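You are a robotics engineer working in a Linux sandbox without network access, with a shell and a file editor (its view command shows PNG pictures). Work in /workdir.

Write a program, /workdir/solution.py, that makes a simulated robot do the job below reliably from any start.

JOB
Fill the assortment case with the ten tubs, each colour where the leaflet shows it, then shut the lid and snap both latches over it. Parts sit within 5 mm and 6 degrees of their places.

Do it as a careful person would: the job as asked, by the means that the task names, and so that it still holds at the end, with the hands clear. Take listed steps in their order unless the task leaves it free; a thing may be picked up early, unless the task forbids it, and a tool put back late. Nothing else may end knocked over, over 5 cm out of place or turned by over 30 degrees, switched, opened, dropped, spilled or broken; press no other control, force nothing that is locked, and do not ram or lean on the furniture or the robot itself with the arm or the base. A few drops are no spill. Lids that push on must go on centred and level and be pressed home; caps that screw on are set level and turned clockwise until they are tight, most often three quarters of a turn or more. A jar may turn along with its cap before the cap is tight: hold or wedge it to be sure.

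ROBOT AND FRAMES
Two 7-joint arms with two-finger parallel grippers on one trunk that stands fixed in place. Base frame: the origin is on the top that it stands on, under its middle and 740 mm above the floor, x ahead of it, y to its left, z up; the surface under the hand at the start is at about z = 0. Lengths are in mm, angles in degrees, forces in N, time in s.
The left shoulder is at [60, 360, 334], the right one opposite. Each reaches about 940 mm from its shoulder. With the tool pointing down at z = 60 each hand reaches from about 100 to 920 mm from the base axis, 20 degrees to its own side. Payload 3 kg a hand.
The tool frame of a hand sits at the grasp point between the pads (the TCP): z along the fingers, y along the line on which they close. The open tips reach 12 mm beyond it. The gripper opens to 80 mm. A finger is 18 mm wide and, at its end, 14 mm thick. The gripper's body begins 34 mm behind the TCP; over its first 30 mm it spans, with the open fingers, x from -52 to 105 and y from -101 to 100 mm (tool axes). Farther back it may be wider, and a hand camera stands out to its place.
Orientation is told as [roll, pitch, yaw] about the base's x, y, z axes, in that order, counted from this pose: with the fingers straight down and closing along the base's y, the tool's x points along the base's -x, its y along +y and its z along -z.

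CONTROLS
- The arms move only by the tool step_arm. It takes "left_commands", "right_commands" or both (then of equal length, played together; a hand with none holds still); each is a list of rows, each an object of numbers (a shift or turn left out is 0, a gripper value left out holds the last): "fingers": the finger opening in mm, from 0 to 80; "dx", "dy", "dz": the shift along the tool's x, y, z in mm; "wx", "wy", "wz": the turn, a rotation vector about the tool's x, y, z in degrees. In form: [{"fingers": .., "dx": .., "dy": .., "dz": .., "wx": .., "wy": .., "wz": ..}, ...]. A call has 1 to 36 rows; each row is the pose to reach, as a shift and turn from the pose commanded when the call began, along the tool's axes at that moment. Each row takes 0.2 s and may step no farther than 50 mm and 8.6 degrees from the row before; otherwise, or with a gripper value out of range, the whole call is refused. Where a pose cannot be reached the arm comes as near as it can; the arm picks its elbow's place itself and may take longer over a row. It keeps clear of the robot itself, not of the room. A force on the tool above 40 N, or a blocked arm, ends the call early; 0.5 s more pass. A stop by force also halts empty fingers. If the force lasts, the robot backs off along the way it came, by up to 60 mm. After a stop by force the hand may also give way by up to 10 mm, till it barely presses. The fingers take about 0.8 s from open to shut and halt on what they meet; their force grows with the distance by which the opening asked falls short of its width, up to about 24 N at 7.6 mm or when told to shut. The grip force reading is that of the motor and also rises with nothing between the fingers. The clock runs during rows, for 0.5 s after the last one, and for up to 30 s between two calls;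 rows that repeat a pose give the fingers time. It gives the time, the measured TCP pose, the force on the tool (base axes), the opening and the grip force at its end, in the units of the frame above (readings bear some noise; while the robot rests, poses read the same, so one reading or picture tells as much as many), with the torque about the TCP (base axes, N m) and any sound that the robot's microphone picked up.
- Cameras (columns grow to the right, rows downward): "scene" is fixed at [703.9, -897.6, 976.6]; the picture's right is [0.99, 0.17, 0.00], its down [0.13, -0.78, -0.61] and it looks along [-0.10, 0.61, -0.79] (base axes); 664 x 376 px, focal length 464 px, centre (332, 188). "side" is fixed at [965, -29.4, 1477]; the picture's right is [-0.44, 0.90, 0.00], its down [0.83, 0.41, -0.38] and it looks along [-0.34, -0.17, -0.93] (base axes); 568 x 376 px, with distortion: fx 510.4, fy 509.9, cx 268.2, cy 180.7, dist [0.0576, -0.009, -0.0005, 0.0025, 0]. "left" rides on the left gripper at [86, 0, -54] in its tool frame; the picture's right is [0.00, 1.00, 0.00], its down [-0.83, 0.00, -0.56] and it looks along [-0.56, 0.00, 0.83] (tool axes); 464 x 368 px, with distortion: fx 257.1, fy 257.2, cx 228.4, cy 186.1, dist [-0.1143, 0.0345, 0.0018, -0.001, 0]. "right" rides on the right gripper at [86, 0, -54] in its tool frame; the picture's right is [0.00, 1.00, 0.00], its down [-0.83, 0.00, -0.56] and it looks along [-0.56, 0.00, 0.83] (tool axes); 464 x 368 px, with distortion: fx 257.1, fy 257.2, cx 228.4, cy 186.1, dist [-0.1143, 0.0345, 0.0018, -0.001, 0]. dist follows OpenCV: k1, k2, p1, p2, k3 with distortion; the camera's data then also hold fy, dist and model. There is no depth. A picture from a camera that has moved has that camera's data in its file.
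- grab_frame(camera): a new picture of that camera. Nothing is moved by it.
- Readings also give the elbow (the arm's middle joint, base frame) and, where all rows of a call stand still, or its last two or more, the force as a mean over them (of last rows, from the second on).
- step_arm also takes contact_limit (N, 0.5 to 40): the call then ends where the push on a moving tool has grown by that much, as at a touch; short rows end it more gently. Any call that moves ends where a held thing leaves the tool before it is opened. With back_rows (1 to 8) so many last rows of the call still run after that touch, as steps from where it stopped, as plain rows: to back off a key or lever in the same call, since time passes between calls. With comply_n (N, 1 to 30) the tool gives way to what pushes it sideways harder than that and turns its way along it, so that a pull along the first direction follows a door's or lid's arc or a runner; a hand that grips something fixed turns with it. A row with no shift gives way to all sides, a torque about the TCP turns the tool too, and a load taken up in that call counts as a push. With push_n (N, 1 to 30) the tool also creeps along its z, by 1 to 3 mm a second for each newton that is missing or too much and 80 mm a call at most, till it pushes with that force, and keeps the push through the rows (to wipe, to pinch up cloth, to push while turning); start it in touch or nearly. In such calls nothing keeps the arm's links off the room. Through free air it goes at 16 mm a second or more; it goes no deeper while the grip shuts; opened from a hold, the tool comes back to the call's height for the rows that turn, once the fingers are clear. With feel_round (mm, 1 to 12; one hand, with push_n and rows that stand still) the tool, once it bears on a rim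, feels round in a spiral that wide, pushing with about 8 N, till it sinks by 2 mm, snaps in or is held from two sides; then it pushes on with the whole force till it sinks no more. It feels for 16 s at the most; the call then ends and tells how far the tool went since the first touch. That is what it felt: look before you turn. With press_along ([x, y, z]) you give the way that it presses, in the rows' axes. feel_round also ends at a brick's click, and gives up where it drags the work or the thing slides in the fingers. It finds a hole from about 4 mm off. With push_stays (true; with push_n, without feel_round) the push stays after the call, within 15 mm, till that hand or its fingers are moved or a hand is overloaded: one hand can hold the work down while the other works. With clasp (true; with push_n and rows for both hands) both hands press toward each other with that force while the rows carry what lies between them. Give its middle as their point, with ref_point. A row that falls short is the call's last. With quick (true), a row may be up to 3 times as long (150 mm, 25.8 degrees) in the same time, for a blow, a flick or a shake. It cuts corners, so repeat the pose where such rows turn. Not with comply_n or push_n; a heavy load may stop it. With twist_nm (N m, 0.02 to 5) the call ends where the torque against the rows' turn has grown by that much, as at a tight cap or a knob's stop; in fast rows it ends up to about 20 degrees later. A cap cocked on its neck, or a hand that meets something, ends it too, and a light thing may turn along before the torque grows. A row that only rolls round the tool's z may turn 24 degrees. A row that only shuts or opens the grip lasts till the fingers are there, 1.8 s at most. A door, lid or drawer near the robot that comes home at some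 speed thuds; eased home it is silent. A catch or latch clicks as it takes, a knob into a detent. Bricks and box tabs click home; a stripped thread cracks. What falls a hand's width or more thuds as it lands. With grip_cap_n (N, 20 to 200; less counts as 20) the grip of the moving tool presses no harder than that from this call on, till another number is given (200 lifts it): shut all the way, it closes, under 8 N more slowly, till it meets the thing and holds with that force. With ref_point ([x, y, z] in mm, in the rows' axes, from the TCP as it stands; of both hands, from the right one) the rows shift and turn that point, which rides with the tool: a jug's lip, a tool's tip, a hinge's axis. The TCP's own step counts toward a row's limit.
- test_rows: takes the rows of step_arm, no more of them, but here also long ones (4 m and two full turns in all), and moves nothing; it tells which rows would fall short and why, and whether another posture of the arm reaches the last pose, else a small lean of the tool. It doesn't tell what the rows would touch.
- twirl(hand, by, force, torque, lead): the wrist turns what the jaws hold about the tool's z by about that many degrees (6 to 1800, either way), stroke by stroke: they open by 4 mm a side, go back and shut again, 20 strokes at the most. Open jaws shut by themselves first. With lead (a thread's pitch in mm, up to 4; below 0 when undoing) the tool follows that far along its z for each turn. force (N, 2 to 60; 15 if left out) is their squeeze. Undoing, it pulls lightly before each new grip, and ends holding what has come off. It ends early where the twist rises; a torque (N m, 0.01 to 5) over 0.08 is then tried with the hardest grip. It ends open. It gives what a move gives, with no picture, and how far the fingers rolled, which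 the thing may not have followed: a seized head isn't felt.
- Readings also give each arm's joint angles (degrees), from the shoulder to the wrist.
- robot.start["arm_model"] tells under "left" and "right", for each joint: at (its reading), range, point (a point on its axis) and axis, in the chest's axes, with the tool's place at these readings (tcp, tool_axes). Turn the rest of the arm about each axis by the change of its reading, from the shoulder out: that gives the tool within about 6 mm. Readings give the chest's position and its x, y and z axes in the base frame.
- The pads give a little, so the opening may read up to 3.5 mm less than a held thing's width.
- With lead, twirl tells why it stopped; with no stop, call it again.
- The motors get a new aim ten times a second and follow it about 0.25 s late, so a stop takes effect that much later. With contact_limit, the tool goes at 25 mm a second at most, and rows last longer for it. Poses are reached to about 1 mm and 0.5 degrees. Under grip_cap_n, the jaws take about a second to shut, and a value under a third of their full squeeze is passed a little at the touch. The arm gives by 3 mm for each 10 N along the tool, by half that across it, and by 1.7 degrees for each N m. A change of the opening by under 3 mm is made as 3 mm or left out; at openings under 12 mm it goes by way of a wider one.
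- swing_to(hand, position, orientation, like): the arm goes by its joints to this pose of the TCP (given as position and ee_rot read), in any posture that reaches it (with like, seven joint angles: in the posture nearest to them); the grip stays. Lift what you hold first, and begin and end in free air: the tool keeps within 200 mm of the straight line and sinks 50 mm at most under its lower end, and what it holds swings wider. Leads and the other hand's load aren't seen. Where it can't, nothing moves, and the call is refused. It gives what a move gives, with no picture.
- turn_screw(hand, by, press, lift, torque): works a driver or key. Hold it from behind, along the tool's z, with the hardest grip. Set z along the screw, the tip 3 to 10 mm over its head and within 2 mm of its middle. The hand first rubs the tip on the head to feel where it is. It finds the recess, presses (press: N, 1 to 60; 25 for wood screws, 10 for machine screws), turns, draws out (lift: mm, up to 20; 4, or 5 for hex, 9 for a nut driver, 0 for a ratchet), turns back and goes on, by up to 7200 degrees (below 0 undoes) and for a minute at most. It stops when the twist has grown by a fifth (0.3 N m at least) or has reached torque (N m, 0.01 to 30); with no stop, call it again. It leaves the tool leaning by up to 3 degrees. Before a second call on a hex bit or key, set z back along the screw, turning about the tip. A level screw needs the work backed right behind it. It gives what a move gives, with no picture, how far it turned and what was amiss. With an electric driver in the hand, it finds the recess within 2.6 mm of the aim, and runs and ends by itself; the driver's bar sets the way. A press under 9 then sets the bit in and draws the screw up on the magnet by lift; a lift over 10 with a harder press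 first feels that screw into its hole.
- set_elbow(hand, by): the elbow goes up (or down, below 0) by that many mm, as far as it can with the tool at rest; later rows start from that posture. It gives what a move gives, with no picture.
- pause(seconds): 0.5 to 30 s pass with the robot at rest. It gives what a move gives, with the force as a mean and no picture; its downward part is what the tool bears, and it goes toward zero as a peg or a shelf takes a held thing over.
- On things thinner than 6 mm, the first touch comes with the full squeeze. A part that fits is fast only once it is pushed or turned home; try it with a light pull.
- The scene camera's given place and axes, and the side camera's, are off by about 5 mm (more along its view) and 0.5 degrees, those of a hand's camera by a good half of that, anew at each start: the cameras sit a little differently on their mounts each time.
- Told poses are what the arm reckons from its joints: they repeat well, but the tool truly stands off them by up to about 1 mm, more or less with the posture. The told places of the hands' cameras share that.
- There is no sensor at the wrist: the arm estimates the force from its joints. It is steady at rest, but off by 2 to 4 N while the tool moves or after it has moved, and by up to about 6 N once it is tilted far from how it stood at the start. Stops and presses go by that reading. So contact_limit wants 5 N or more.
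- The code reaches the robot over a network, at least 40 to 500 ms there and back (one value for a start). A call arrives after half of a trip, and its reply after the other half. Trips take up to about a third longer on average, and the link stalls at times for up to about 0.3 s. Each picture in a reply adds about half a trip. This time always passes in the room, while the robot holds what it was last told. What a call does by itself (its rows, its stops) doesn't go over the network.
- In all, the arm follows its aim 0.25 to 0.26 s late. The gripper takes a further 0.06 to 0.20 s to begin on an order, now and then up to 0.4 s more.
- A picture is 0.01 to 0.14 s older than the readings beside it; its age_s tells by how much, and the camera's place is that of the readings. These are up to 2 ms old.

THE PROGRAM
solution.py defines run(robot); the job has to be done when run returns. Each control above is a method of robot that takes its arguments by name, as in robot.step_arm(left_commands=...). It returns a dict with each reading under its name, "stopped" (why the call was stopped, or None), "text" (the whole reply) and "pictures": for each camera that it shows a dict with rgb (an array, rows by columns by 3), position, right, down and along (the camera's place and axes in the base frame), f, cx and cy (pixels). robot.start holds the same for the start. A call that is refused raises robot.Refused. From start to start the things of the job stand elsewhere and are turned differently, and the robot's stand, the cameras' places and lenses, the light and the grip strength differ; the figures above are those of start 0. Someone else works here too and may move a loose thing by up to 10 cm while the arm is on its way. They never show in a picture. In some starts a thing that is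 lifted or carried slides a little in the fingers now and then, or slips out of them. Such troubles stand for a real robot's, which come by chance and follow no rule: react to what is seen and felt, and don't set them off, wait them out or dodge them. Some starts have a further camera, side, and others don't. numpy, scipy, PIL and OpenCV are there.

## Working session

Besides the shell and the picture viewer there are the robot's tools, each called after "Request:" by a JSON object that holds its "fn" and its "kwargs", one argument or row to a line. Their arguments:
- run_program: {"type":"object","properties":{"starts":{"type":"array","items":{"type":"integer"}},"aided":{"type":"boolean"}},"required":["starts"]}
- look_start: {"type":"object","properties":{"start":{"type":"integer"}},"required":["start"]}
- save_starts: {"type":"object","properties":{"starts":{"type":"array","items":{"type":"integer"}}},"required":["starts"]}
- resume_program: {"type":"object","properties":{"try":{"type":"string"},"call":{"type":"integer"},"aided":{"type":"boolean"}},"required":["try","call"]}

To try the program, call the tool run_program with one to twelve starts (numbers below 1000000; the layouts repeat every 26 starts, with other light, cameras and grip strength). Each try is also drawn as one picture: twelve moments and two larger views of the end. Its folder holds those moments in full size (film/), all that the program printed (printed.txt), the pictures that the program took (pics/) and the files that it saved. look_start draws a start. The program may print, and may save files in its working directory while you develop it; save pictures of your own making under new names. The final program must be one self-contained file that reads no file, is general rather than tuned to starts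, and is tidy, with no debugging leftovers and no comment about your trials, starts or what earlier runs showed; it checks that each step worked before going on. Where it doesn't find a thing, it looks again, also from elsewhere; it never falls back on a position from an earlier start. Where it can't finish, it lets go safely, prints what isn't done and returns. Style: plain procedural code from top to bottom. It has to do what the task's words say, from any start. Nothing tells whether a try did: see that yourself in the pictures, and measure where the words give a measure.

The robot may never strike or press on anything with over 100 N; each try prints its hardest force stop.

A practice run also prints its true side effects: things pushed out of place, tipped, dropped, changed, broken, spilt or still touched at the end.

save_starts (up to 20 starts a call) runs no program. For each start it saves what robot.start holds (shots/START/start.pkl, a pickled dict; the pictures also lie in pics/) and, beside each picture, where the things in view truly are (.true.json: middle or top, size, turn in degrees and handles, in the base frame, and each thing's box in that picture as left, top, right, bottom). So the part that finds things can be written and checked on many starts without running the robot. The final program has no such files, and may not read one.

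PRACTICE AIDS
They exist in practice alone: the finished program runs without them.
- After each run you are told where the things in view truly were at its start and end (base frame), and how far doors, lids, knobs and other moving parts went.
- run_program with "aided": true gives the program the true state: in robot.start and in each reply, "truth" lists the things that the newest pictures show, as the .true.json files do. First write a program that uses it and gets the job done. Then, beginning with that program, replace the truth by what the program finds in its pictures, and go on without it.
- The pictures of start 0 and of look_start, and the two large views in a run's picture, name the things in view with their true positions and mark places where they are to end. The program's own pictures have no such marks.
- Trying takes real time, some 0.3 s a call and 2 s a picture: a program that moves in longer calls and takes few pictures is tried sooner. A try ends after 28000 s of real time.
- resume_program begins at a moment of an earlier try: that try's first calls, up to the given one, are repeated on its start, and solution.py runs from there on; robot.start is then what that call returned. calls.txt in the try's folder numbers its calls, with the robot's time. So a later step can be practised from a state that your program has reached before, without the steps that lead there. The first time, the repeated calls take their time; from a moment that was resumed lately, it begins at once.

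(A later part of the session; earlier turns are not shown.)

Request:
{"fn": "run_program", "kwargs": {
  "starts": [312,313,314,315,316,317,318,319,320,321,322,323],
  "aided": false
}}

```text
start 312: the program ran to its end; ended at 652 s after 428 calls; force stops 0; side effects: none; picture: runs/055_start312/film.png
truly, at the start (base frame, mm): assortment case middle [470.0, -158.0, 26.0], turned 88.0 degrees; red tub middle [606.0, -300.0, 22.0], turned 103.0 degrees; yellow tub middle [551.0, -456.0, 34.0], turned 92.0 degrees; yellow tub middle [566.0, 190.0, 34.0], turned -10.0 degrees; green tub middle [503.0, -336.0, 30.0], turned -6.0 degrees; white tub middle [472.0, 145.0, 34.0], turned 90.0 degrees; orange tub middle [481.0, -551.0, 34.0], turned 87.0 degrees; blue tub middle [569.0, -546.0, 34.0], turned -89.0 degrees; green tub middle [607.0, 19.0, 34.0], turned -27.0 degrees; blue tub middle [488.0, 56.0, 34.0], turned 26.0 degrees; red tub middle [568.0, 100.0, 34.0], turned 90.0 degrees; left tub board middle [503.0, -458.0, 6.0], turned 92.0 degrees; right case latch middle [548.0, -85.0, 35.0], turned to 65.0 degrees (shut 0.0, open 65.0); right tub board middle [520.0, 100.0, 6.0], turned 90.0 degrees; case lid middle [386.0, -156.0, 113.0], turned to 108.0 degrees (shut 0.0, open 108.0); left case latch middle [543.0, -235.0, 35.0], turned to 65.0 degrees (shut 0.0, open 65.0)
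truly, at the end (base frame, mm): assortment case middle [470.0, -159.0, 26.0], turned 88.0 degrees; red tub middle [493.0, -263.0, 28.0], turned 89.0 degrees; yellow tub middle [494.0, -222.0, 28.0], turned 88.0 degrees; yellow tub middle [495.0, -181.0, 28.0], turned -92.0 degrees; green tub middle [440.0, -138.0, 28.0], turned 88.0 degrees; white tub middle [497.0, -79.0, 28.0], turned 89.0 degrees; orange tub middle [437.0, -239.0, 28.0], turned 88.0 degrees; blue tub middle [438.0, -179.0, 28.0], turned -92.0 degrees; green tub middle [496.0, -140.0, 28.0], turned -91.0 degrees; blue tub middle [441.0, -97.0, 28.0], turned 88.0 degrees; red tub middle [442.0, -57.0, 28.0], turned 88.0 degrees; blue cloth middle [514.0, 532.0, 20.0], its own corners [[509.0, 412.0, 1.0], [471.0, 524.0, 3.0], [592.0, 590.0, 1.0], [570.0, 465.0, 1.0]], 29% lying open; left tub board middle [503.0, -458.0, 6.0], turned 92.0 degrees
truly, parts that move: right case latch turns from 0 (shut) to 65 (open) degrees: 65 at the start, -0 to 65 on the way, -0 at the end; case lid turns from 0 (shut) to 108 (open) degrees: 108 at the start, -0 to 108 on the way, -0 at the end; left case latch turns from 0 (shut) to 65 (open) degrees: 65 at the start, 0 to 65 on the way, -0 at the end
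Done: ten tubs seated, the lid shut and both latches snapped.

start 313: the program ran to its end; ended at 593 s after 414 calls; force stops 0; side effects: none; picture: runs/055_start313/film.png
truly, at the start (base frame, mm): assortment case middle [474.0, -220.0, 26.0], turned 78.0 degrees; red tub middle [471.0, -432.0, 34.0], turned 87.0 degrees; yellow tub middle [563.0, -508.0, 34.0], turned 87.0 degrees; yellow tub middle [481.0, 63.0, 34.0], turned 43.0 degrees; green tub middle [594.0, -417.0, 34.0], turned -1.0 degrees; white tub middle [445.0, 144.0, 34.0], turned 6.0 degrees; orange tub middle [495.0, -606.0, 34.0], turned -143.0 degrees; blue tub middle [577.0, -606.0, 34.0], turned 179.0 degrees; green tub middle [549.0, -33.0, 34.0], turned -54.0 degrees; blue tub middle [472.0, -22.0, 34.0], turned 90.0 degrees; red tub middle [568.0, 50.0, 34.0], turned 90.0 degrees; right case latch middle [563.0, -161.0, 35.0], turned to 65.0 degrees (shut 0.0, open 65.0); case lid middle [391.0, -202.0, 113.0], turned to 108.0 degrees (shut 0.0, open 108.0); right tub board middle [520.0, 50.0, 6.0], turned 90.0 degrees; left tub board middle [515.0, -506.0, 6.0], turned 87.0 degrees; left case latch middle [532.0, -308.0, 35.0], turned to 65.0 degrees (shut 0.0, open 65.0)
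truly, at the end (base frame, mm): assortment case middle [474.0, -221.0, 26.0], turned 78.0 degrees; red tub middle [478.0, -327.0, 28.0], turned 78.0 degrees; yellow tub middle [487.0, -287.0, 28.0], turned 78.0 degrees; yellow tub middle [494.0, -247.0, 28.0], turned 78.0 degrees; green tub middle [503.0, -206.0, 28.0], turned 78.0 degrees; white tub middle [515.0, -147.0, 28.0], turned 78.0 degrees; orange tub middle [427.0, -295.0, 28.0], turned -101.0 degrees; blue tub middle [440.0, -236.0, 28.0], turned -102.0 degrees; green tub middle [447.0, -195.0, 28.0], turned -102.0 degrees; blue tub middle [456.0, -154.0, 28.0], turned 79.0 degrees; red tub middle [464.0, -114.0, 28.0], turned 77.0 degrees; blue cloth middle [514.0, 482.0, 20.0], its own corners [[509.0, 362.0, 1.0], [471.0, 474.0, 3.0], [592.0, 540.0, 1.0], [570.0, 415.0, 1.0]], 29% lying open; left tub board middle [515.0, -506.0, 6.0], turned 87.0 degrees
truly, parts that move: right case latch turns from 0 (shut) to 65 (open) degrees: 65 at the start, 65 to 65 on the way, 65 at the end; case lid turns from 0 (shut) to 108 (open) degrees: 108 at the start, 108 to 108 on the way, 108 at the end; left case latch turns from 0 (shut) to 65 (open) degrees: 65 at the start, 65 to 65 on the way, 65 at the end
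Not done: tubs not seated (orange); the lid and the latches are open.

start 314: the program ran to its end; ended at 713 s after 423 calls; force stops 2, the hardest at 40 N; side effects: none; picture: runs/055_start314/film.png
truly, at the start (base frame, mm): assortment case middle [469.0, -214.0, 26.0], turned -175.0 degrees; red tub middle [463.0, -439.0, 34.0], turned 17.0 degrees; yellow tub middle [583.0, -488.0, 34.0], turned -130.0 degrees; yellow tub middle [568.0, 122.0, 34.0], turned 90.0 degrees; green tub middle [575.0, -405.0, 34.0], turned -157.0 degrees; white tub middle [481.0, 116.0, 34.0], turned -61.0 degrees; orange tub middle [453.0, -635.0, 28.0], turned -169.0 degrees; blue tub middle [470.0, -538.0, 34.0], turned -34.0 degrees; green tub middle [568.0, -22.0, 34.0], turned 90.0 degrees; blue tub middle [478.0, 15.0, 34.0], turned 27.0 degrees; red tub middle [568.0, 50.0, 34.0], turned 90.0 degrees; case lid middle [476.0, -298.0, 113.0], turned to 108.0 degrees (shut 0.0, open 108.0); left tub board middle [520.0, -500.0, 6.0], turned 90.0 degrees; left case latch middle [537.0, -133.0, 35.0], turned to 65.0 degrees (shut 0.0, open 65.0); right tub board middle [520.0, 50.0, 6.0], turned 90.0 degrees; right case latch middle [388.0, -146.0, 35.0], turned to 65.0 degrees (shut 0.0, open 65.0)
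truly, at the end (base frame, mm): assortment case middle [469.0, -215.0, 26.0], turned -175.0 degrees; red tub middle [369.0, -255.0, 28.0], turned -175.0 degrees; yellow tub middle [486.0, -188.0, 28.0], turned -175.0 degrees; yellow tub middle [527.0, -184.0, 28.0], turned 3.0 degrees; green tub middle [450.0, -247.0, 28.0], turned 6.0 degrees; white tub middle [385.0, -198.0, 28.0], turned -175.0 degrees; orange tub middle [554.0, -239.0, 28.0], turned -175.0 degrees; blue tub middle [409.0, -251.0, 28.0], turned 4.0 degrees; green tub middle [445.0, -192.0, 28.0], turned 5.0 degrees; blue tub middle [493.0, -243.0, 28.0], turned 4.0 degrees; red tub middle [568.0, -181.0, 28.0], turned 6.0 degrees; blue cloth middle [514.0, 482.0, 20.0], its own corners [[509.0, 362.0, 1.0], [471.0, 474.0, 3.0], [592.0, 540.0, 1.0], [570.0, 415.0, 1.0]], 29% lying open; left tub board middle [520.0, -500.0, 6.0], turned 90.0 degrees
truly, parts that move: case lid turns from 0 (shut) to 108 (open) degrees: 108 at the start, -0 to 108 on the way, -0 at the end; left case latch turns from 0 (shut) to 65 (open) degrees: 65 at the start, -0 to 65 on the way, -0 at the end; right case latch turns from 0 (shut) to 65 (open) degrees: 65 at the start, -0 to 65 on the way, -0 at the end
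Done: ten tubs seated, the lid shut and both latches snapped.

start 315: the program ran to its end; ended at 867 s after 549 calls; force stops 1, the hardest at 40 N; side effects: none; picture: runs/055_start315/film.png
truly, at the start (base frame, mm): assortment case middle [520.0, -212.0, 26.0], turned -36.0 degrees; red tub middle [624.0, -420.0, 30.0], turned -83.0 degrees; yellow tub middle [472.0, -641.0, 22.0], turned -116.0 degrees; yellow tub middle [567.0, 150.0, 34.0], turned -75.0 degrees; green tub middle [539.0, -386.0, 34.0], turned -16.0 degrees; white tub middle [465.0, 152.0, 34.0], turned -91.0 degrees; orange tub middle [473.0, -478.0, 34.0], turned -111.0 degrees; blue tub middle [560.0, -661.0, 22.0], turned -175.0 degrees; green tub middle [568.0, -22.0, 34.0], turned 90.0 degrees; blue tub middle [472.0, -22.0, 34.0], turned 90.0 degrees; red tub middle [568.0, 50.0, 34.0], turned 90.0 degrees; case lid middle [570.0, -143.0, 113.0], turned to 108.0 degrees (shut 0.0, open 108.0); right tub board middle [520.0, 50.0, 6.0], turned 90.0 degrees; left tub board middle [516.0, -489.0, 6.0], turned 88.0 degrees; right case latch middle [537.0, -316.0, 35.0], turned to 65.0 degrees (shut 0.0, open 65.0); left case latch middle [416.0, -229.0, 35.0], turned to 65.0 degrees (shut 0.0, open 65.0)
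truly, at the end (base frame, mm): assortment case middle [521.0, -210.0, 26.0], turned -36.0 degrees; red tub middle [622.0, -247.0, 28.0], turned -36.0 degrees; yellow tub middle [490.0, -219.0, 28.0], turned -37.0 degrees; yellow tub middle [458.0, -194.0, 28.0], turned -37.0 degrees; green tub middle [523.0, -243.0, 28.0], turned -37.0 degrees; white tub middle [572.0, -279.0, 28.0], turned -36.0 degrees; orange tub middle [473.0, -136.0, 28.0], turned 143.0 degrees; blue tub middle [590.0, -221.0, 28.0], turned 144.0 degrees; green tub middle [558.0, -198.0, 28.0], turned -36.0 degrees; blue tub middle [522.0, -173.0, 28.0], turned 144.0 degrees; red tub middle [425.0, -169.0, 28.0], turned 143.0 degrees; blue cloth middle [514.0, 482.0, 20.0], its own corners [[509.0, 362.0, 1.0], [471.0, 474.0, 3.0], [592.0, 540.0, 1.0], [570.0, 415.0, 1.0]], 29% lying open; left tub board middle [516.0, -489.0, 6.0], turned 88.0 degrees
truly, parts that move: case lid turns from 0 (shut) to 108 (open) degrees: 108 at the start, -0 to 108 on the way, -0 at the end; right case latch turns from 0 (shut) to 65 (open) degrees: 65 at the start, 0 to 65 on the way, 0 at the end; left case latch turns from 0 (shut) to 65 (open) degrees: 65 at the start, -0 to 65 on the way, -0 at the end
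Done: ten tubs seated, the lid shut and both latches snapped.

start 316: the program ran to its end; ended at 714 s after 473 calls; force stops 0; side effects: none; picture: runs/055_start316/film.png
truly, at the start (base frame, mm): assortment case middle [487.0, -168.0, 26.0], turned 98.0 degrees; red tub middle [651.0, -455.0, 19.0], turned -10.0 degrees; yellow tub middle [561.0, -613.0, 22.0], turned 25.0 degrees; yellow tub middle [542.0, 184.0, 34.0], turned 100.0 degrees; green tub middle [569.0, -362.0, 34.0], turned 50.0 degrees; white tub middle [469.0, 167.0, 34.0], turned -79.0 degrees; orange tub middle [461.0, -589.0, 27.0], turned -170.0 degrees; blue tub middle [453.0, -488.0, 34.0], turned -98.0 degrees; green tub middle [566.0, 42.0, 34.0], turned 100.0 degrees; blue tub middle [484.0, 56.0, 34.0], turned -71.0 degrees; red tub middle [554.0, 113.0, 34.0], turned 100.0 degrees; right case latch middle [552.0, -84.0, 35.0], turned to 65.0 degrees (shut 0.0, open 65.0); left tub board middle [520.0, -450.0, 6.0], turned 90.0 degrees; case lid middle [404.0, -179.0, 113.0], turned to 108.0 degrees (shut 0.0, open 108.0); right tub board middle [507.0, 105.0, 6.0], turned 100.0 degrees; left case latch middle [572.0, -233.0, 35.0], turned to 65.0 degrees (shut 0.0, open 65.0)
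truly, at the end (base frame, mm): assortment case middle [484.0, -169.0, 26.0], turned 98.0 degrees; red tub middle [523.0, -267.0, 28.0], turned -82.0 degrees; yellow tub middle [516.0, -228.0, 28.0], turned 98.0 degrees; yellow tub middle [512.0, -187.0, 28.0], turned 98.0 degrees; green tub middle [450.0, -154.0, 28.0], turned 98.0 degrees; white tub middle [496.0, -85.0, 28.0], turned -82.0 degrees; orange tub middle [465.0, -255.0, 28.0], turned 98.0 degrees; blue tub middle [456.0, -195.0, 28.0], turned -82.0 degrees; green tub middle [505.0, -145.0, 28.0], turned 99.0 degrees; blue tub middle [444.0, -113.0, 28.0], turned -82.0 degrees; red tub middle [438.0, -72.0, 28.0], turned 98.0 degrees; blue cloth middle [514.0, 532.0, 20.0], its own corners [[509.0, 412.0, 1.0], [471.0, 524.0, 3.0], [592.0, 590.0, 1.0], [570.0, 465.0, 1.0]], 29% lying open; left tub board middle [520.0, -450.0, 6.0], turned 90.0 degrees
truly, parts that move: right case latch turns from 0 (shut) to 65 (open) degrees: 65 at the start, 0 to 65 on the way, 0 at the end; case lid turns from 0 (shut) to 108 (open) degrees: 108 at the start, -0 to 108 on the way, -0 at the end; left case latch turns from 0 (shut) to 65 (open) degrees: 65 at the start, -0 to 65 on the way, -0 at the end
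Done: ten tubs seated, the lid shut and both latches snapped.

start 317: the program ran to its end; ended at 1110 s after 528 calls; force stops 0; side effects: none; picture: runs/055_start317/film.png
truly, at the start (base frame, mm): assortment case middle [495.0, -153.0, 26.0], turned -174.0 degrees; red tub middle [484.0, -342.0, 34.0], turned 131.0 degrees; yellow tub middle [588.0, -437.0, 34.0], turned 88.0 degrees; yellow tub middle [501.0, 200.0, 34.0], turned 106.0 degrees; green tub middle [582.0, -304.0, 22.0], turned -120.0 degrees; white tub middle [468.0, 110.0, 34.0], turned 86.0 degrees; orange tub middle [490.0, -478.0, 34.0], turned 88.0 degrees; blue tub middle [551.0, -607.0, 22.0], turned -94.0 degrees; green tub middle [568.0, 28.0, 34.0], turned 90.0 degrees; blue tub middle [472.0, 28.0, 34.0], turned 90.0 degrees; red tub middle [568.0, 100.0, 34.0], turned 90.0 degrees; left case latch middle [561.0, -70.0, 35.0], turned to 65.0 degrees (shut 0.0, open 65.0); right case latch middle [412.0, -86.0, 35.0], turned to 65.0 degrees (shut 0.0, open 65.0); left tub board middle [540.0, -435.0, 6.0], turned 88.0 degrees; right tub board middle [520.0, 100.0, 6.0], turned 90.0 degrees; case lid middle [504.0, -237.0, 113.0], turned to 108.0 degrees (shut 0.0, open 108.0)
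truly, at the end (base frame, mm): assortment case middle [495.0, -155.0, 26.0], turned -173.0 degrees; red tub middle [595.0, -119.0, 28.0], turned -174.0 degrees; yellow tub middle [555.0, -124.0, 28.0], turned 7.0 degrees; yellow tub middle [512.0, -128.0, 28.0], turned -173.0 degrees; green tub middle [478.0, -188.0, 28.0], turned 7.0 degrees; white tub middle [410.0, -141.0, 28.0], turned 7.0 degrees; orange tub middle [580.0, -176.0, 28.0], turned -174.0 degrees; blue tub middle [518.0, -183.0, 28.0], turned -173.0 degrees; green tub middle [472.0, -133.0, 28.0], turned 7.0 degrees; blue tub middle [436.0, -193.0, 28.0], turned -173.0 degrees; red tub middle [396.0, -198.0, 28.0], turned 7.0 degrees; blue cloth middle [514.0, 532.0, 20.0], its own corners [[509.0, 412.0, 1.0], [471.0, 524.0, 3.0], [592.0, 590.0, 1.0], [570.0, 465.0, 1.0]], 29% lying open; left tub board middle [540.0, -437.0, 6.0], turned 87.0 degrees
truly, parts that move: left case latch turns from 0 (shut) to 65 (open) degrees: 65 at the start, 0 to 65 on the way, -0 at the end; right case latch turns from 0 (shut) to 65 (open) degrees: 65 at the start, -0 to 65 on the way, -0 at the end; case lid turns from 0 (shut) to 108 (open) degrees: 108 at the start, -0 to 108 on the way, -0 at the end
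Done: ten tubs seated, the lid shut and both latches snapped.

start 318: the program ran to its end; ended at 748 s after 412 calls; force stops 1, the hardest at 40 N; side effects: none; picture: runs/055_start318/film.png
truly, at the start (base frame, mm): assortment case middle [490.0, -175.0, 26.0], turned 90.0 degrees; red tub middle [483.0, -352.0, 34.0], turned -134.0 degrees; yellow tub middle [456.0, -586.0, 22.0], turned 56.0 degrees; yellow tub middle [564.0, 221.0, 30.0], turned 5.0 degrees; green tub middle [611.0, -327.0, 30.0], turned 18.0 degrees; white tub middle [482.0, 104.0, 34.0], turned -168.0 degrees; orange tub middle [452.0, -465.0, 34.0], turned -27.0 degrees; blue tub middle [567.0, -483.0, 34.0], turned -71.0 degrees; green tub middle [559.0, 4.0, 34.0], turned 20.0 degrees; blue tub middle [472.0, 28.0, 34.0], turned 90.0 degrees; red tub middle [568.0, 100.0, 34.0], turned 90.0 degrees; right case latch middle [565.0, -100.0, 35.0], turned to 65.0 degrees (shut 0.0, open 65.0); case lid middle [406.0, -175.0, 113.0], turned to 108.0 degrees (shut 0.0, open 108.0); left tub board middle [520.0, -450.0, 6.0], turned 90.0 degrees; right tub board middle [520.0, 100.0, 6.0], turned 90.0 degrees; left case latch middle [565.0, -250.0, 35.0], turned to 65.0 degrees (shut 0.0, open 65.0)
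truly, at the end (base frame, mm): assortment case middle [489.0, -175.0, 26.0], turned 90.0 degrees; red tub middle [515.0, -277.0, 28.0], turned -89.0 degrees; yellow tub middle [514.0, -236.0, 28.0], turned 91.0 degrees; yellow tub middle [515.0, -196.0, 28.0], turned 90.0 degrees; green tub middle [514.0, -153.0, 28.0], turned 90.0 degrees; white tub middle [514.0, -92.0, 28.0], turned -90.0 degrees; orange tub middle [459.0, -257.0, 28.0], turned -90.0 degrees; blue tub middle [459.0, -196.0, 28.0], turned -90.0 degrees; green tub middle [458.0, -154.0, 28.0], turned 91.0 degrees; blue tub middle [458.0, -113.0, 28.0], turned 90.0 degrees; red tub middle [458.0, -71.0, 28.0], turned 90.0 degrees; blue cloth middle [514.0, 532.0, 20.0], its own corners [[509.0, 412.0, 1.0], [471.0, 524.0, 3.0], [592.0, 590.0, 1.0], [570.0, 465.0, 1.0]], 29% lying open; left tub board middle [520.0, -450.0, 6.0], turned 90.0 degrees
truly, parts that move: right case latch turns from 0 (shut) to 65 (open) degrees: 65 at the start, -0 to 65 on the way, -0 at the end; case lid turns from 0 (shut) to 108 (open) degrees: 108 at the start, -0 to 108 on the way, -0 at the end; left case latch turns from 0 (shut) to 65 (open) degrees: 65 at the start, -0 to 65 on the way, -0 at the end
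Done: ten tubs seated, the lid shut and both latches snapped.

start 319: the program ran to its end; ended at 990 s after 523 calls; force stops 0; side effects: none; picture: runs/055_start319/film.png
truly, at the start (base frame, mm): assortment case middle [491.0, -181.0, 26.0], turned 176.0 degrees; red tub middle [478.0, -308.0, 28.0], turned 172.0 degrees; yellow tub middle [468.0, -565.0, 29.0], turned 159.0 degrees; yellow tub middle [568.0, 172.0, 34.0], turned 90.0 degrees; green tub middle [601.0, -325.0, 30.0], turned -170.0 degrees; white tub middle [462.0, 180.0, 34.0], turned 24.0 degrees; orange tub middle [579.0, -616.0, 22.0], turned 105.0 degrees; blue tub middle [534.0, -444.0, 34.0], turned 111.0 degrees; green tub middle [650.0, 20.0, 19.0], turned 11.0 degrees; blue tub middle [498.0, 27.0, 34.0], turned 23.0 degrees; red tub middle [568.0, 100.0, 34.0], turned 90.0 degrees; case lid middle [485.0, -265.0, 113.0], turned to 108.0 degrees (shut 0.0, open 108.0); left case latch middle [571.0, -111.0, 35.0], turned to 65.0 degrees (shut 0.0, open 65.0); right case latch middle [422.0, -100.0, 35.0], turned to 65.0 degrees (shut 0.0, open 65.0); left tub board middle [517.0, -441.0, 6.0], turned 87.0 degrees; right tub board middle [520.0, 100.0, 6.0], turned 90.0 degrees
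truly, at the end (base frame, mm): assortment case middle [491.0, -182.0, 26.0], turned 176.0 degrees; red tub middle [386.0, -204.0, 28.0], turned -4.0 degrees; yellow tub middle [513.0, -158.0, 28.0], turned 176.0 degrees; yellow tub middle [553.0, -161.0, 28.0], turned -4.0 degrees; green tub middle [469.0, -210.0, 28.0], turned -4.0 degrees; white tub middle [410.0, -150.0, 28.0], turned -5.0 degrees; orange tub middle [571.0, -220.0, 28.0], turned 176.0 degrees; blue tub middle [509.0, -213.0, 28.0], turned 175.0 degrees; green tub middle [473.0, -154.0, 28.0], turned -5.0 degrees; blue tub middle [426.0, -208.0, 28.0], turned -5.0 degrees; red tub middle [595.0, -164.0, 28.0], turned 176.0 degrees; blue cloth middle [514.0, 532.0, 20.0], its own corners [[509.0, 412.0, 1.0], [471.0, 524.0, 3.0], [592.0, 590.0, 1.0], [570.0, 465.0, 1.0]], 29% lying open; left tub board middle [517.0, -441.0, 6.0], turned 87.0 degrees
truly, parts that move: case lid turns from 0 (shut) to 108 (open) degrees: 108 at the start, -0 to 108 on the way, -0 at the end; left case latch turns from 0 (shut) to 65 (open) degrees: 65 at the start, -0 to 65 on the way, -0 at the end; right case latch turns from 0 (shut) to 65 (open) degrees: 65 at the start, -0 to 65 on the way, -0 at the end
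Done: ten tubs seated, the lid shut and both latches snapped.

start 320: the program ran to its end; ended at 988 s after 548 calls; force stops 0; side effects: none; picture: runs/055_start320/film.png
truly, at the start (base frame, mm): assortment case middle [519.0, -202.0, 26.0], turned 157.0 degrees; red tub middle [471.0, -410.0, 34.0], turned 135.0 degrees; yellow tub middle [523.0, -649.0, 22.0], turned -55.0 degrees; yellow tub middle [563.0, 133.0, 34.0], turned 53.0 degrees; green tub middle [596.0, -340.0, 19.0], turned -67.0 degrees; white tub middle [456.0, 130.0, 34.0], turned 45.0 degrees; orange tub middle [451.0, -532.0, 34.0], turned 126.0 degrees; blue tub middle [585.0, -492.0, 34.0], turned -6.0 degrees; green tub middle [555.0, -22.0, 34.0], turned 81.0 degrees; blue tub middle [488.0, 20.0, 34.0], turned 85.0 degrees; red tub middle [566.0, 49.0, 34.0], turned 81.0 degrees; right case latch middle [479.0, -103.0, 35.0], turned to 65.0 degrees (shut 0.0, open 65.0); case lid middle [487.0, -279.0, 113.0], turned to 108.0 degrees (shut 0.0, open 108.0); left case latch middle [618.0, -161.0, 35.0], turned to 65.0 degrees (shut 0.0, open 65.0); right tub board middle [519.0, 57.0, 6.0], turned 81.0 degrees; left tub board middle [520.0, -500.0, 6.0], turned 90.0 degrees
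truly, at the end (base frame, mm): assortment case middle [519.0, -203.0, 26.0], turned 157.0 degrees; red tub middle [413.0, -191.0, 28.0], turned -22.0 degrees; yellow tub middle [586.0, -203.0, 28.0], turned -23.0 degrees; yellow tub middle [548.0, -188.0, 28.0], turned -23.0 degrees; green tub middle [488.0, -223.0, 28.0], turned 156.0 degrees; white tub middle [455.0, -147.0, 28.0], turned -23.0 degrees; orange tub middle [583.0, -264.0, 28.0], turned 157.0 degrees; blue tub middle [528.0, -239.0, 28.0], turned -23.0 degrees; green tub middle [511.0, -172.0, 28.0], turned 157.0 degrees; blue tub middle [451.0, -207.0, 28.0], turned 158.0 degrees; red tub middle [623.0, -221.0, 28.0], turned 156.0 degrees; blue cloth middle [514.0, 482.0, 20.0], its own corners [[509.0, 362.0, 1.0], [471.0, 474.0, 3.0], [592.0, 540.0, 1.0], [570.0, 415.0, 1.0]], 29% lying open; left tub board middle [520.0, -500.0, 6.0], turned 90.0 degrees
truly, parts that move: right case latch turns from 0 (shut) to 65 (open) degrees: 65 at the start, -0 to 65 on the way, -0 at the end; case lid turns from 0 (shut) to 108 (open) degrees: 108 at the start, -0 to 108 on the way, -0 at the end; left case latch turns from 0 (shut) to 65 (open) degrees: 65 at the start, -0 to 65 on the way, -0 at the end
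Done: ten tubs seated, the lid shut and both latches snapped.

start 321: the program ran to its end; ended at 876 s after 476 calls; force stops 0; side effects: none; picture: runs/055_start321/film.png
truly, at the start (base frame, mm): assortment case middle [450.0, -218.0, 26.0], turned -68.0 degrees; red tub middle [430.0, -409.0, 34.0], turned -52.0 degrees; yellow tub middle [537.0, -555.0, 34.0], turned 125.0 degrees; yellow tub middle [484.0, 134.0, 34.0], turned 1.0 degrees; green tub middle [541.0, -421.0, 34.0], turned 86.0 degrees; white tub middle [418.0, 95.0, 34.0], turned 91.0 degrees; orange tub middle [422.0, -545.0, 34.0], turned 90.0 degrees; blue tub middle [440.0, -651.0, 22.0], turned 6.0 degrees; green tub middle [528.0, -25.0, 34.0], turned -59.0 degrees; blue tub middle [419.0, -22.0, 34.0], turned 91.0 degrees; red tub middle [513.0, 63.0, 34.0], turned 89.0 degrees; case lid middle [528.0, -186.0, 113.0], turned to 108.0 degrees (shut 0.0, open 108.0); right case latch middle [408.0, -316.0, 35.0], turned to 65.0 degrees (shut 0.0, open 65.0); right tub board middle [467.0, 51.0, 6.0], turned 91.0 degrees; left tub board middle [470.0, -500.0, 6.0], turned 90.0 degrees; left case latch middle [352.0, -177.0, 35.0], turned to 65.0 degrees (shut 0.0, open 65.0)
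truly, at the end (base frame, mm): assortment case middle [451.0, -218.0, 26.0], turned -68.0 degrees; red tub middle [518.0, -301.0, 28.0], turned -68.0 degrees; yellow tub middle [420.0, -208.0, 28.0], turned 113.0 degrees; yellow tub middle [406.0, -171.0, 28.0], turned -67.0 degrees; green tub middle [436.0, -246.0, 28.0], turned 113.0 degrees; white tub middle [459.0, -304.0, 28.0], turned 113.0 degrees; orange tub middle [450.0, -130.0, 28.0], turned -67.0 degrees; blue tub middle [503.0, -263.0, 28.0], turned -68.0 degrees; green tub middle [488.0, -226.0, 28.0], turned 112.0 degrees; blue tub middle [471.0, -187.0, 28.0], turned 112.0 degrees; red tub middle [391.0, -133.0, 28.0], turned 113.0 degrees; blue cloth middle [465.0, 482.0, 20.0], its own corners [[459.0, 362.0, 1.0], [421.0, 474.0, 3.0], [542.0, 540.0, 1.0], [521.0, 415.0, 1.0]], 29% lying open; left tub board middle [470.0, -500.0, 6.0], turned 90.0 degrees
truly, parts that move: case lid turns from 0 (shut) to 108 (open) degrees: 108 at the start, -0 to 108 on the way, -0 at the end; right case latch turns from 0 (shut) to 65 (open) degrees: 65 at the start, -0 to 65 on the way, -0 at the end; left case latch turns from 0 (shut) to 65 (open) degrees: 65 at the start, -0 to 65 on the way, -0 at the end
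Done: ten tubs seated, the lid shut and both latches snapped.

start 322: the program ran to its end; ended at 644 s after 423 calls; force stops 0; side effects: none; picture: runs/055_start322/film.png
truly, at the start (base frame, mm): assortment case middle [504.0, -149.0, 26.0], turned 95.0 degrees; red tub middle [462.0, -396.0, 34.0], turned -90.0 degrees; yellow tub middle [568.0, -450.0, 34.0], turned 90.0 degrees; yellow tub middle [540.0, 196.0, 34.0], turned 97.0 degrees; green tub middle [541.0, -351.0, 34.0], turned 42.0 degrees; white tub middle [439.0, 120.0, 34.0], turned -164.0 degrees; orange tub middle [457.0, -497.0, 34.0], turned 81.0 degrees; blue tub middle [551.0, -529.0, 34.0], turned -177.0 degrees; green tub middle [598.0, 47.0, 34.0], turned 39.0 degrees; blue tub middle [463.0, 41.0, 34.0], turned 97.0 degrees; red tub middle [549.0, 124.0, 34.0], turned 97.0 degrees; left tub board middle [520.0, -450.0, 6.0], turned 90.0 degrees; right case latch middle [572.0, -68.0, 35.0], turned to 65.0 degrees (shut 0.0, open 65.0); left case latch middle [585.0, -217.0, 35.0], turned to 65.0 degrees (shut 0.0, open 65.0); case lid middle [420.0, -156.0, 113.0], turned to 108.0 degrees (shut 0.0, open 108.0); right tub board middle [502.0, 118.0, 6.0], turned 97.0 degrees
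truly, at the end (base frame, mm): assortment case middle [501.0, -149.0, 26.0], turned 96.0 degrees; red tub middle [538.0, -249.0, 28.0], turned -84.0 degrees; yellow tub middle [533.0, -209.0, 28.0], turned 96.0 degrees; yellow tub middle [529.0, -168.0, 28.0], turned 96.0 degrees; green tub middle [468.0, -133.0, 28.0], turned 97.0 degrees; white tub middle [517.0, -64.0, 28.0], turned -84.0 degrees; orange tub middle [479.0, -234.0, 28.0], turned 96.0 degrees; blue tub middle [473.0, -173.0, 28.0], turned -84.0 degrees; green tub middle [523.0, -126.0, 28.0], turned 96.0 degrees; blue tub middle [464.0, -91.0, 28.0], turned 96.0 degrees; red tub middle [460.0, -49.0, 28.0], turned 96.0 degrees; blue cloth middle [514.0, 532.0, 20.0], its own corners [[509.0, 412.0, 1.0], [471.0, 524.0, 3.0], [592.0, 590.0, 1.0], [570.0, 465.0, 1.0]], 29% lying open; left tub board middle [520.0, -450.0, 6.0], turned 90.0 degrees
truly, parts that move: right case latch turns from 0 (shut) to 65 (open) degrees: 65 at the start, -0 to 65 on the way, -0 at the end; left case latch turns from 0 (shut) to 65 (open) degrees: 65 at the start, -0 to 65 on the way, -0 at the end; case lid turns from 0 (shut) to 108 (open) degrees: 108 at the start, -0 to 108 on the way, -0 at the end
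Done: ten tubs seated, the lid shut and both latches snapped.

start 323: the program ran to its end; ended at 816 s after 465 calls; force stops 0; side effects: none; picture: runs/055_start323/film.png
truly, at the start (base frame, mm): assortment case middle [480.0, -182.0, 26.0], turned 84.0 degrees; red tub middle [501.0, -370.0, 34.0], turned 157.0 degrees; yellow tub middle [564.0, -468.0, 34.0], turned 88.0 degrees; yellow tub middle [568.0, 172.0, 34.0], turned 90.0 degrees; green tub middle [648.0, -398.0, 19.0], turned 169.0 degrees; white tub middle [431.0, 124.0, 34.0], turned -142.0 degrees; orange tub middle [467.0, -510.0, 34.0], turned 88.0 degrees; blue tub middle [559.0, -563.0, 34.0], turned 73.0 degrees; green tub middle [431.0, 252.0, 19.0], turned 106.0 degrees; blue tub middle [520.0, 2.0, 34.0], turned 20.0 degrees; red tub middle [555.0, 108.0, 34.0], turned -167.0 degrees; right case latch middle [562.0, -114.0, 35.0], turned to 65.0 degrees (shut 0.0, open 65.0); right tub board middle [520.0, 100.0, 6.0], turned 90.0 degrees; case lid middle [397.0, -173.0, 113.0], turned to 108.0 degrees (shut 0.0, open 108.0); left case latch middle [548.0, -263.0, 35.0], turned to 65.0 degrees (shut 0.0, open 65.0); assortment leaflet middle [254.0, 51.0, 133.0], turned 90.0 degrees
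truly, at the end (base frame, mm): assortment case middle [480.0, -182.0, 26.0], turned 84.0 degrees; red tub middle [494.0, -285.0, 28.0], turned 85.0 degrees; yellow tub middle [498.0, -245.0, 28.0], turned 84.0 degrees; yellow tub middle [503.0, -205.0, 28.0], turned 84.0 degrees; green tub middle [506.0, -163.0, 28.0], turned 85.0 degrees; white tub middle [513.0, -102.0, 28.0], turned -95.0 degrees; orange tub middle [441.0, -261.0, 28.0], turned 84.0 degrees; blue tub middle [448.0, -199.0, 28.0], turned 85.0 degrees; green tub middle [450.0, -158.0, 28.0], turned 84.0 degrees; blue tub middle [455.0, -117.0, 28.0], turned 84.0 degrees; red tub middle [460.0, -76.0, 28.0], turned -95.0 degrees; blue cloth middle [514.0, 532.0, 20.0], its own corners [[509.0, 412.0, 1.0], [471.0, 524.0, 3.0], [592.0, 590.0, 1.0], [570.0, 465.0, 1.0]], 29% lying open; left tub board middle [516.0, -467.0, 6.0], turned 88.0 degrees
truly, parts that move: right case latch turns from 0 (shut) to 65 (open) degrees: 65 at the start, -0 to 65 on the way, -0 at the end; case lid turns from 0 (shut) to 108 (open) degrees: 108 at the start, -0 to 108 on the way, -0 at the end; left case latch turns from 0 (shut) to 65 (open) degrees: 65 at the start, -0 to 65 on the way, -0 at the end
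Done: ten tubs seated, the lid shut and both latches snapped.
```

View /workdir/runs/055_start313/film.png

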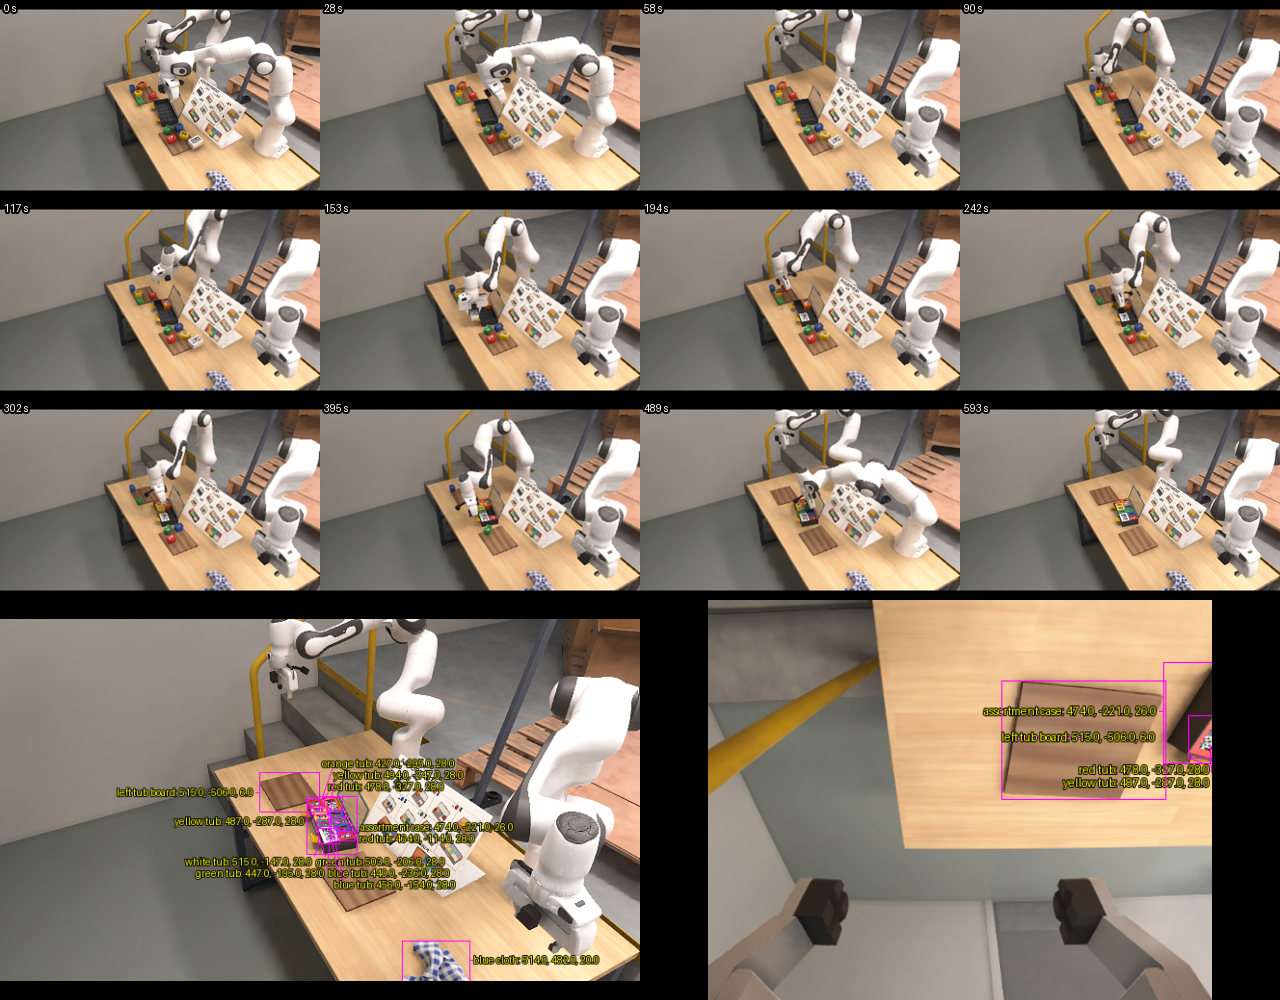

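```bash
cd /workdir; ls runs/055_start313/pics | wc -l; ls runs/055_start313/pics | tail -50 | tr '\n' ' '; cat src/*.py > solution.py
```

```text
186
356_right.json 356_right.png 359_right.json 359_right.png 370_left.json 370_left.png 373_left.json 373_left.png 378_left.json 378_left.png 386_left.json 386_left.png 391_left.json 391_left.png 394_left.json 394_left.png 406_right.json 406_right.png 409_right.json 409_right.png 412_right.json 412_right.png 415_right.json 415_right.png 418_right.json 418_right.png 421_right.json 421_right.png 425_right.json 425_right.png 428_right.json 428_right.png 431_right.json 431_right.png 434_right.json 434_right.png 437_right.json 437_right.png 440_right.json 440_right.png 443_right.json 443_right.png 446_right.json 446_right.png 450_right.json 450_right.png 453_right.json 453_right.png 456_right.json 456_right.png 
```

Request:
{"fn": "run_program", "kwargs": {
  "starts": [313],
  "aided": true
}}

```text
start 313: the program ran to its end; ended at 786 s after 532 calls; force stops 2, the hardest at 40 N; side effects: none; picture: runs/056_start313/film.png
truly, at the start (base frame, mm): assortment case middle [474.0, -220.0, 26.0], turned 78.0 degrees; red tub middle [471.0, -432.0, 34.0], turned 87.0 degrees; yellow tub middle [563.0, -508.0, 34.0], turned 87.0 degrees; yellow tub middle [481.0, 63.0, 34.0], turned 43.0 degrees; green tub middle [594.0, -417.0, 34.0], turned -1.0 degrees; white tub middle [445.0, 144.0, 34.0], turned 6.0 degrees; orange tub middle [495.0, -606.0, 34.0], turned -143.0 degrees; blue tub middle [577.0, -606.0, 34.0], turned 179.0 degrees; green tub middle [549.0, -33.0, 34.0], turned -54.0 degrees; blue tub middle [472.0, -22.0, 34.0], turned 90.0 degrees; red tub middle [568.0, 50.0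, 34.0], turned 90.0 degrees; right case latch middle [563.0, -161.0, 35.0], turned to 65.0 degrees (shut 0.0, open 65.0); case lid middle [391.0, -202.0, 113.0], turned to 108.0 degrees (shut 0.0, open 108.0); right tub board middle [520.0, 50.0, 6.0], turned 90.0 degrees; left tub board middle [515.0, -506.0, 6.0], turned 87.0 degrees; left case latch middle [532.0, -308.0, 35.0], turned to 65.0 degrees (shut 0.0, open 65.0)
truly, at the end (base frame, mm): assortment case middle [471.0, -220.0, 26.0], turned 78.0 degrees; red tub middle [475.0, -326.0, 28.0], turned 79.0 degrees; yellow tub middle [483.0, -286.0, 28.0], turned 78.0 degrees; yellow tub middle [492.0, -245.0, 28.0], turned 78.0 degrees; green tub middle [500.0, -205.0, 28.0], turned 78.0 degrees; white tub middle [512.0, -146.0, 28.0], turned 78.0 degrees; orange tub middle [425.0, -295.0, 28.0], turned -102.0 degrees; blue tub middle [437.0, -234.0, 28.0], turned -102.0 degrees; green tub middle [446.0, -194.0, 28.0], turned -102.0 degrees; blue tub middle [453.0, -154.0, 28.0], turned 78.0 degrees; red tub middle [462.0, -112.0, 28.0], turned 79.0 degrees; blue cloth middle [514.0, 482.0, 20.0], its own corners [[509.0, 362.0, 1.0], [471.0, 474.0, 3.0], [592.0, 540.0, 1.0], [570.0, 415.0, 1.0]], 29% lying open; left tub board middle [515.0, -506.0, 6.0], turned 87.0 degrees
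truly, parts that move: right case latch turns from 0 (shut) to 65 (open) degrees: 65 at the start, -0 to 65 on the way, -0 at the end; case lid turns from 0 (shut) to 108 (open) degrees: 108 at the start, -0 to 108 on the way, -0 at the end; left case latch turns from 0 (shut) to 65 (open) degrees: 65 at the start, -0 to 65 on the way, -0 at the end
Done: ten tubs seated, the lid shut and both latches snapped.
```

```bash
cd /workdir; d=$(ls -d runs/*_start313 | tail -1); echo $d; grep -E "orange|all_seated|search|check_seat = False|CRASH" $d/log.txt | cut -c1-160; cat > t11.py <<'EOF'
import cv2,numpy as np
d='runs/055_start313/pics/'
ims=[cv2.imread(d+f'{n}_right.png') for n in (406,409,412,415,418,421)]
cv2.imwrite('v/o.png',np.vstack([np.hstack(ims[:3]),np.hstack(ims[3:])]))
EOF
python3 t11.py
```

```text
runs/056_start313
  52    71s search = missing []
  52    71s move_tub orange [ 494.6 -608.    32.4] tilt2 err[-0.4 -2.  -1.6] tilt0 right cost27 w55 at[ 0.  0. 23.] -> [-82.  28.]
  59    85s   find_again = q0.59 moved[2.  1.3] orange [ 495.2 -606.4   33.5] tilt0 err[ 0.2 -0.4 -0.5] tilt0
  77   111s   seat_error = inf orange q0.45 top[ 3.1  1.2 -0.5] true[ 3.7  1.6 -0. ] z28 tilt0
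  88   121s   seat_error = 3.1 orange q0.50 top[2.6 1.6 0.3] true[ 3.7  1.8 -0. ] z28 tilt0
  97   132s   seat_error = inf orange q0.33 top[ 2.5  0.5 -0.3] true[ 3.6 -0.1 -0. ] z28 tilt0
  97   132s  check_seat = False
  97   132s  search_near [ 429.  -213.2  249.6]
 107   146s  search_near = missing [] orange [ 426.1 -293.5   28.1] tilt0 err[-0.9 -1.5  0.1] tilt0
 119   162s  seat_error = 2.4 orange q0.51 top[2.4 0.2 0.1] true[ 3.5 -0.4 -0. ] z28 tilt0
 250   360s  check_seat = False
 250   360s  search_near [ 429.  -212.3  249.9]
 259   372s  search_near = missing [] yellow [ 491.6 -245.1   28.1] tilt3 err[-1.4 -1.1  0.1] tilt0
 279   399s check_seat = False
 279   399s search_near [ 491.6 -245.1   28.1]
 288   412s search_near = missing [] yellow [ 492.1 -245.    28.2] tilt1 err[-0.9 -1.   0.2] tilt0
 295   428s  search_near [ 492.1 -245.    28.2]
 304   440s  search_near = missing [] yellow [ 493.7 -245.3   28.3] tilt1 err[-0.3 -0.3  0.3] tilt0
 489   699s  seat_error = 1.1 orange q0.80 top[-0.7 -0.4  0.2] true[ 0.3 -1.  -0. ] z28 tilt0
 489   699s all_seated = True
```

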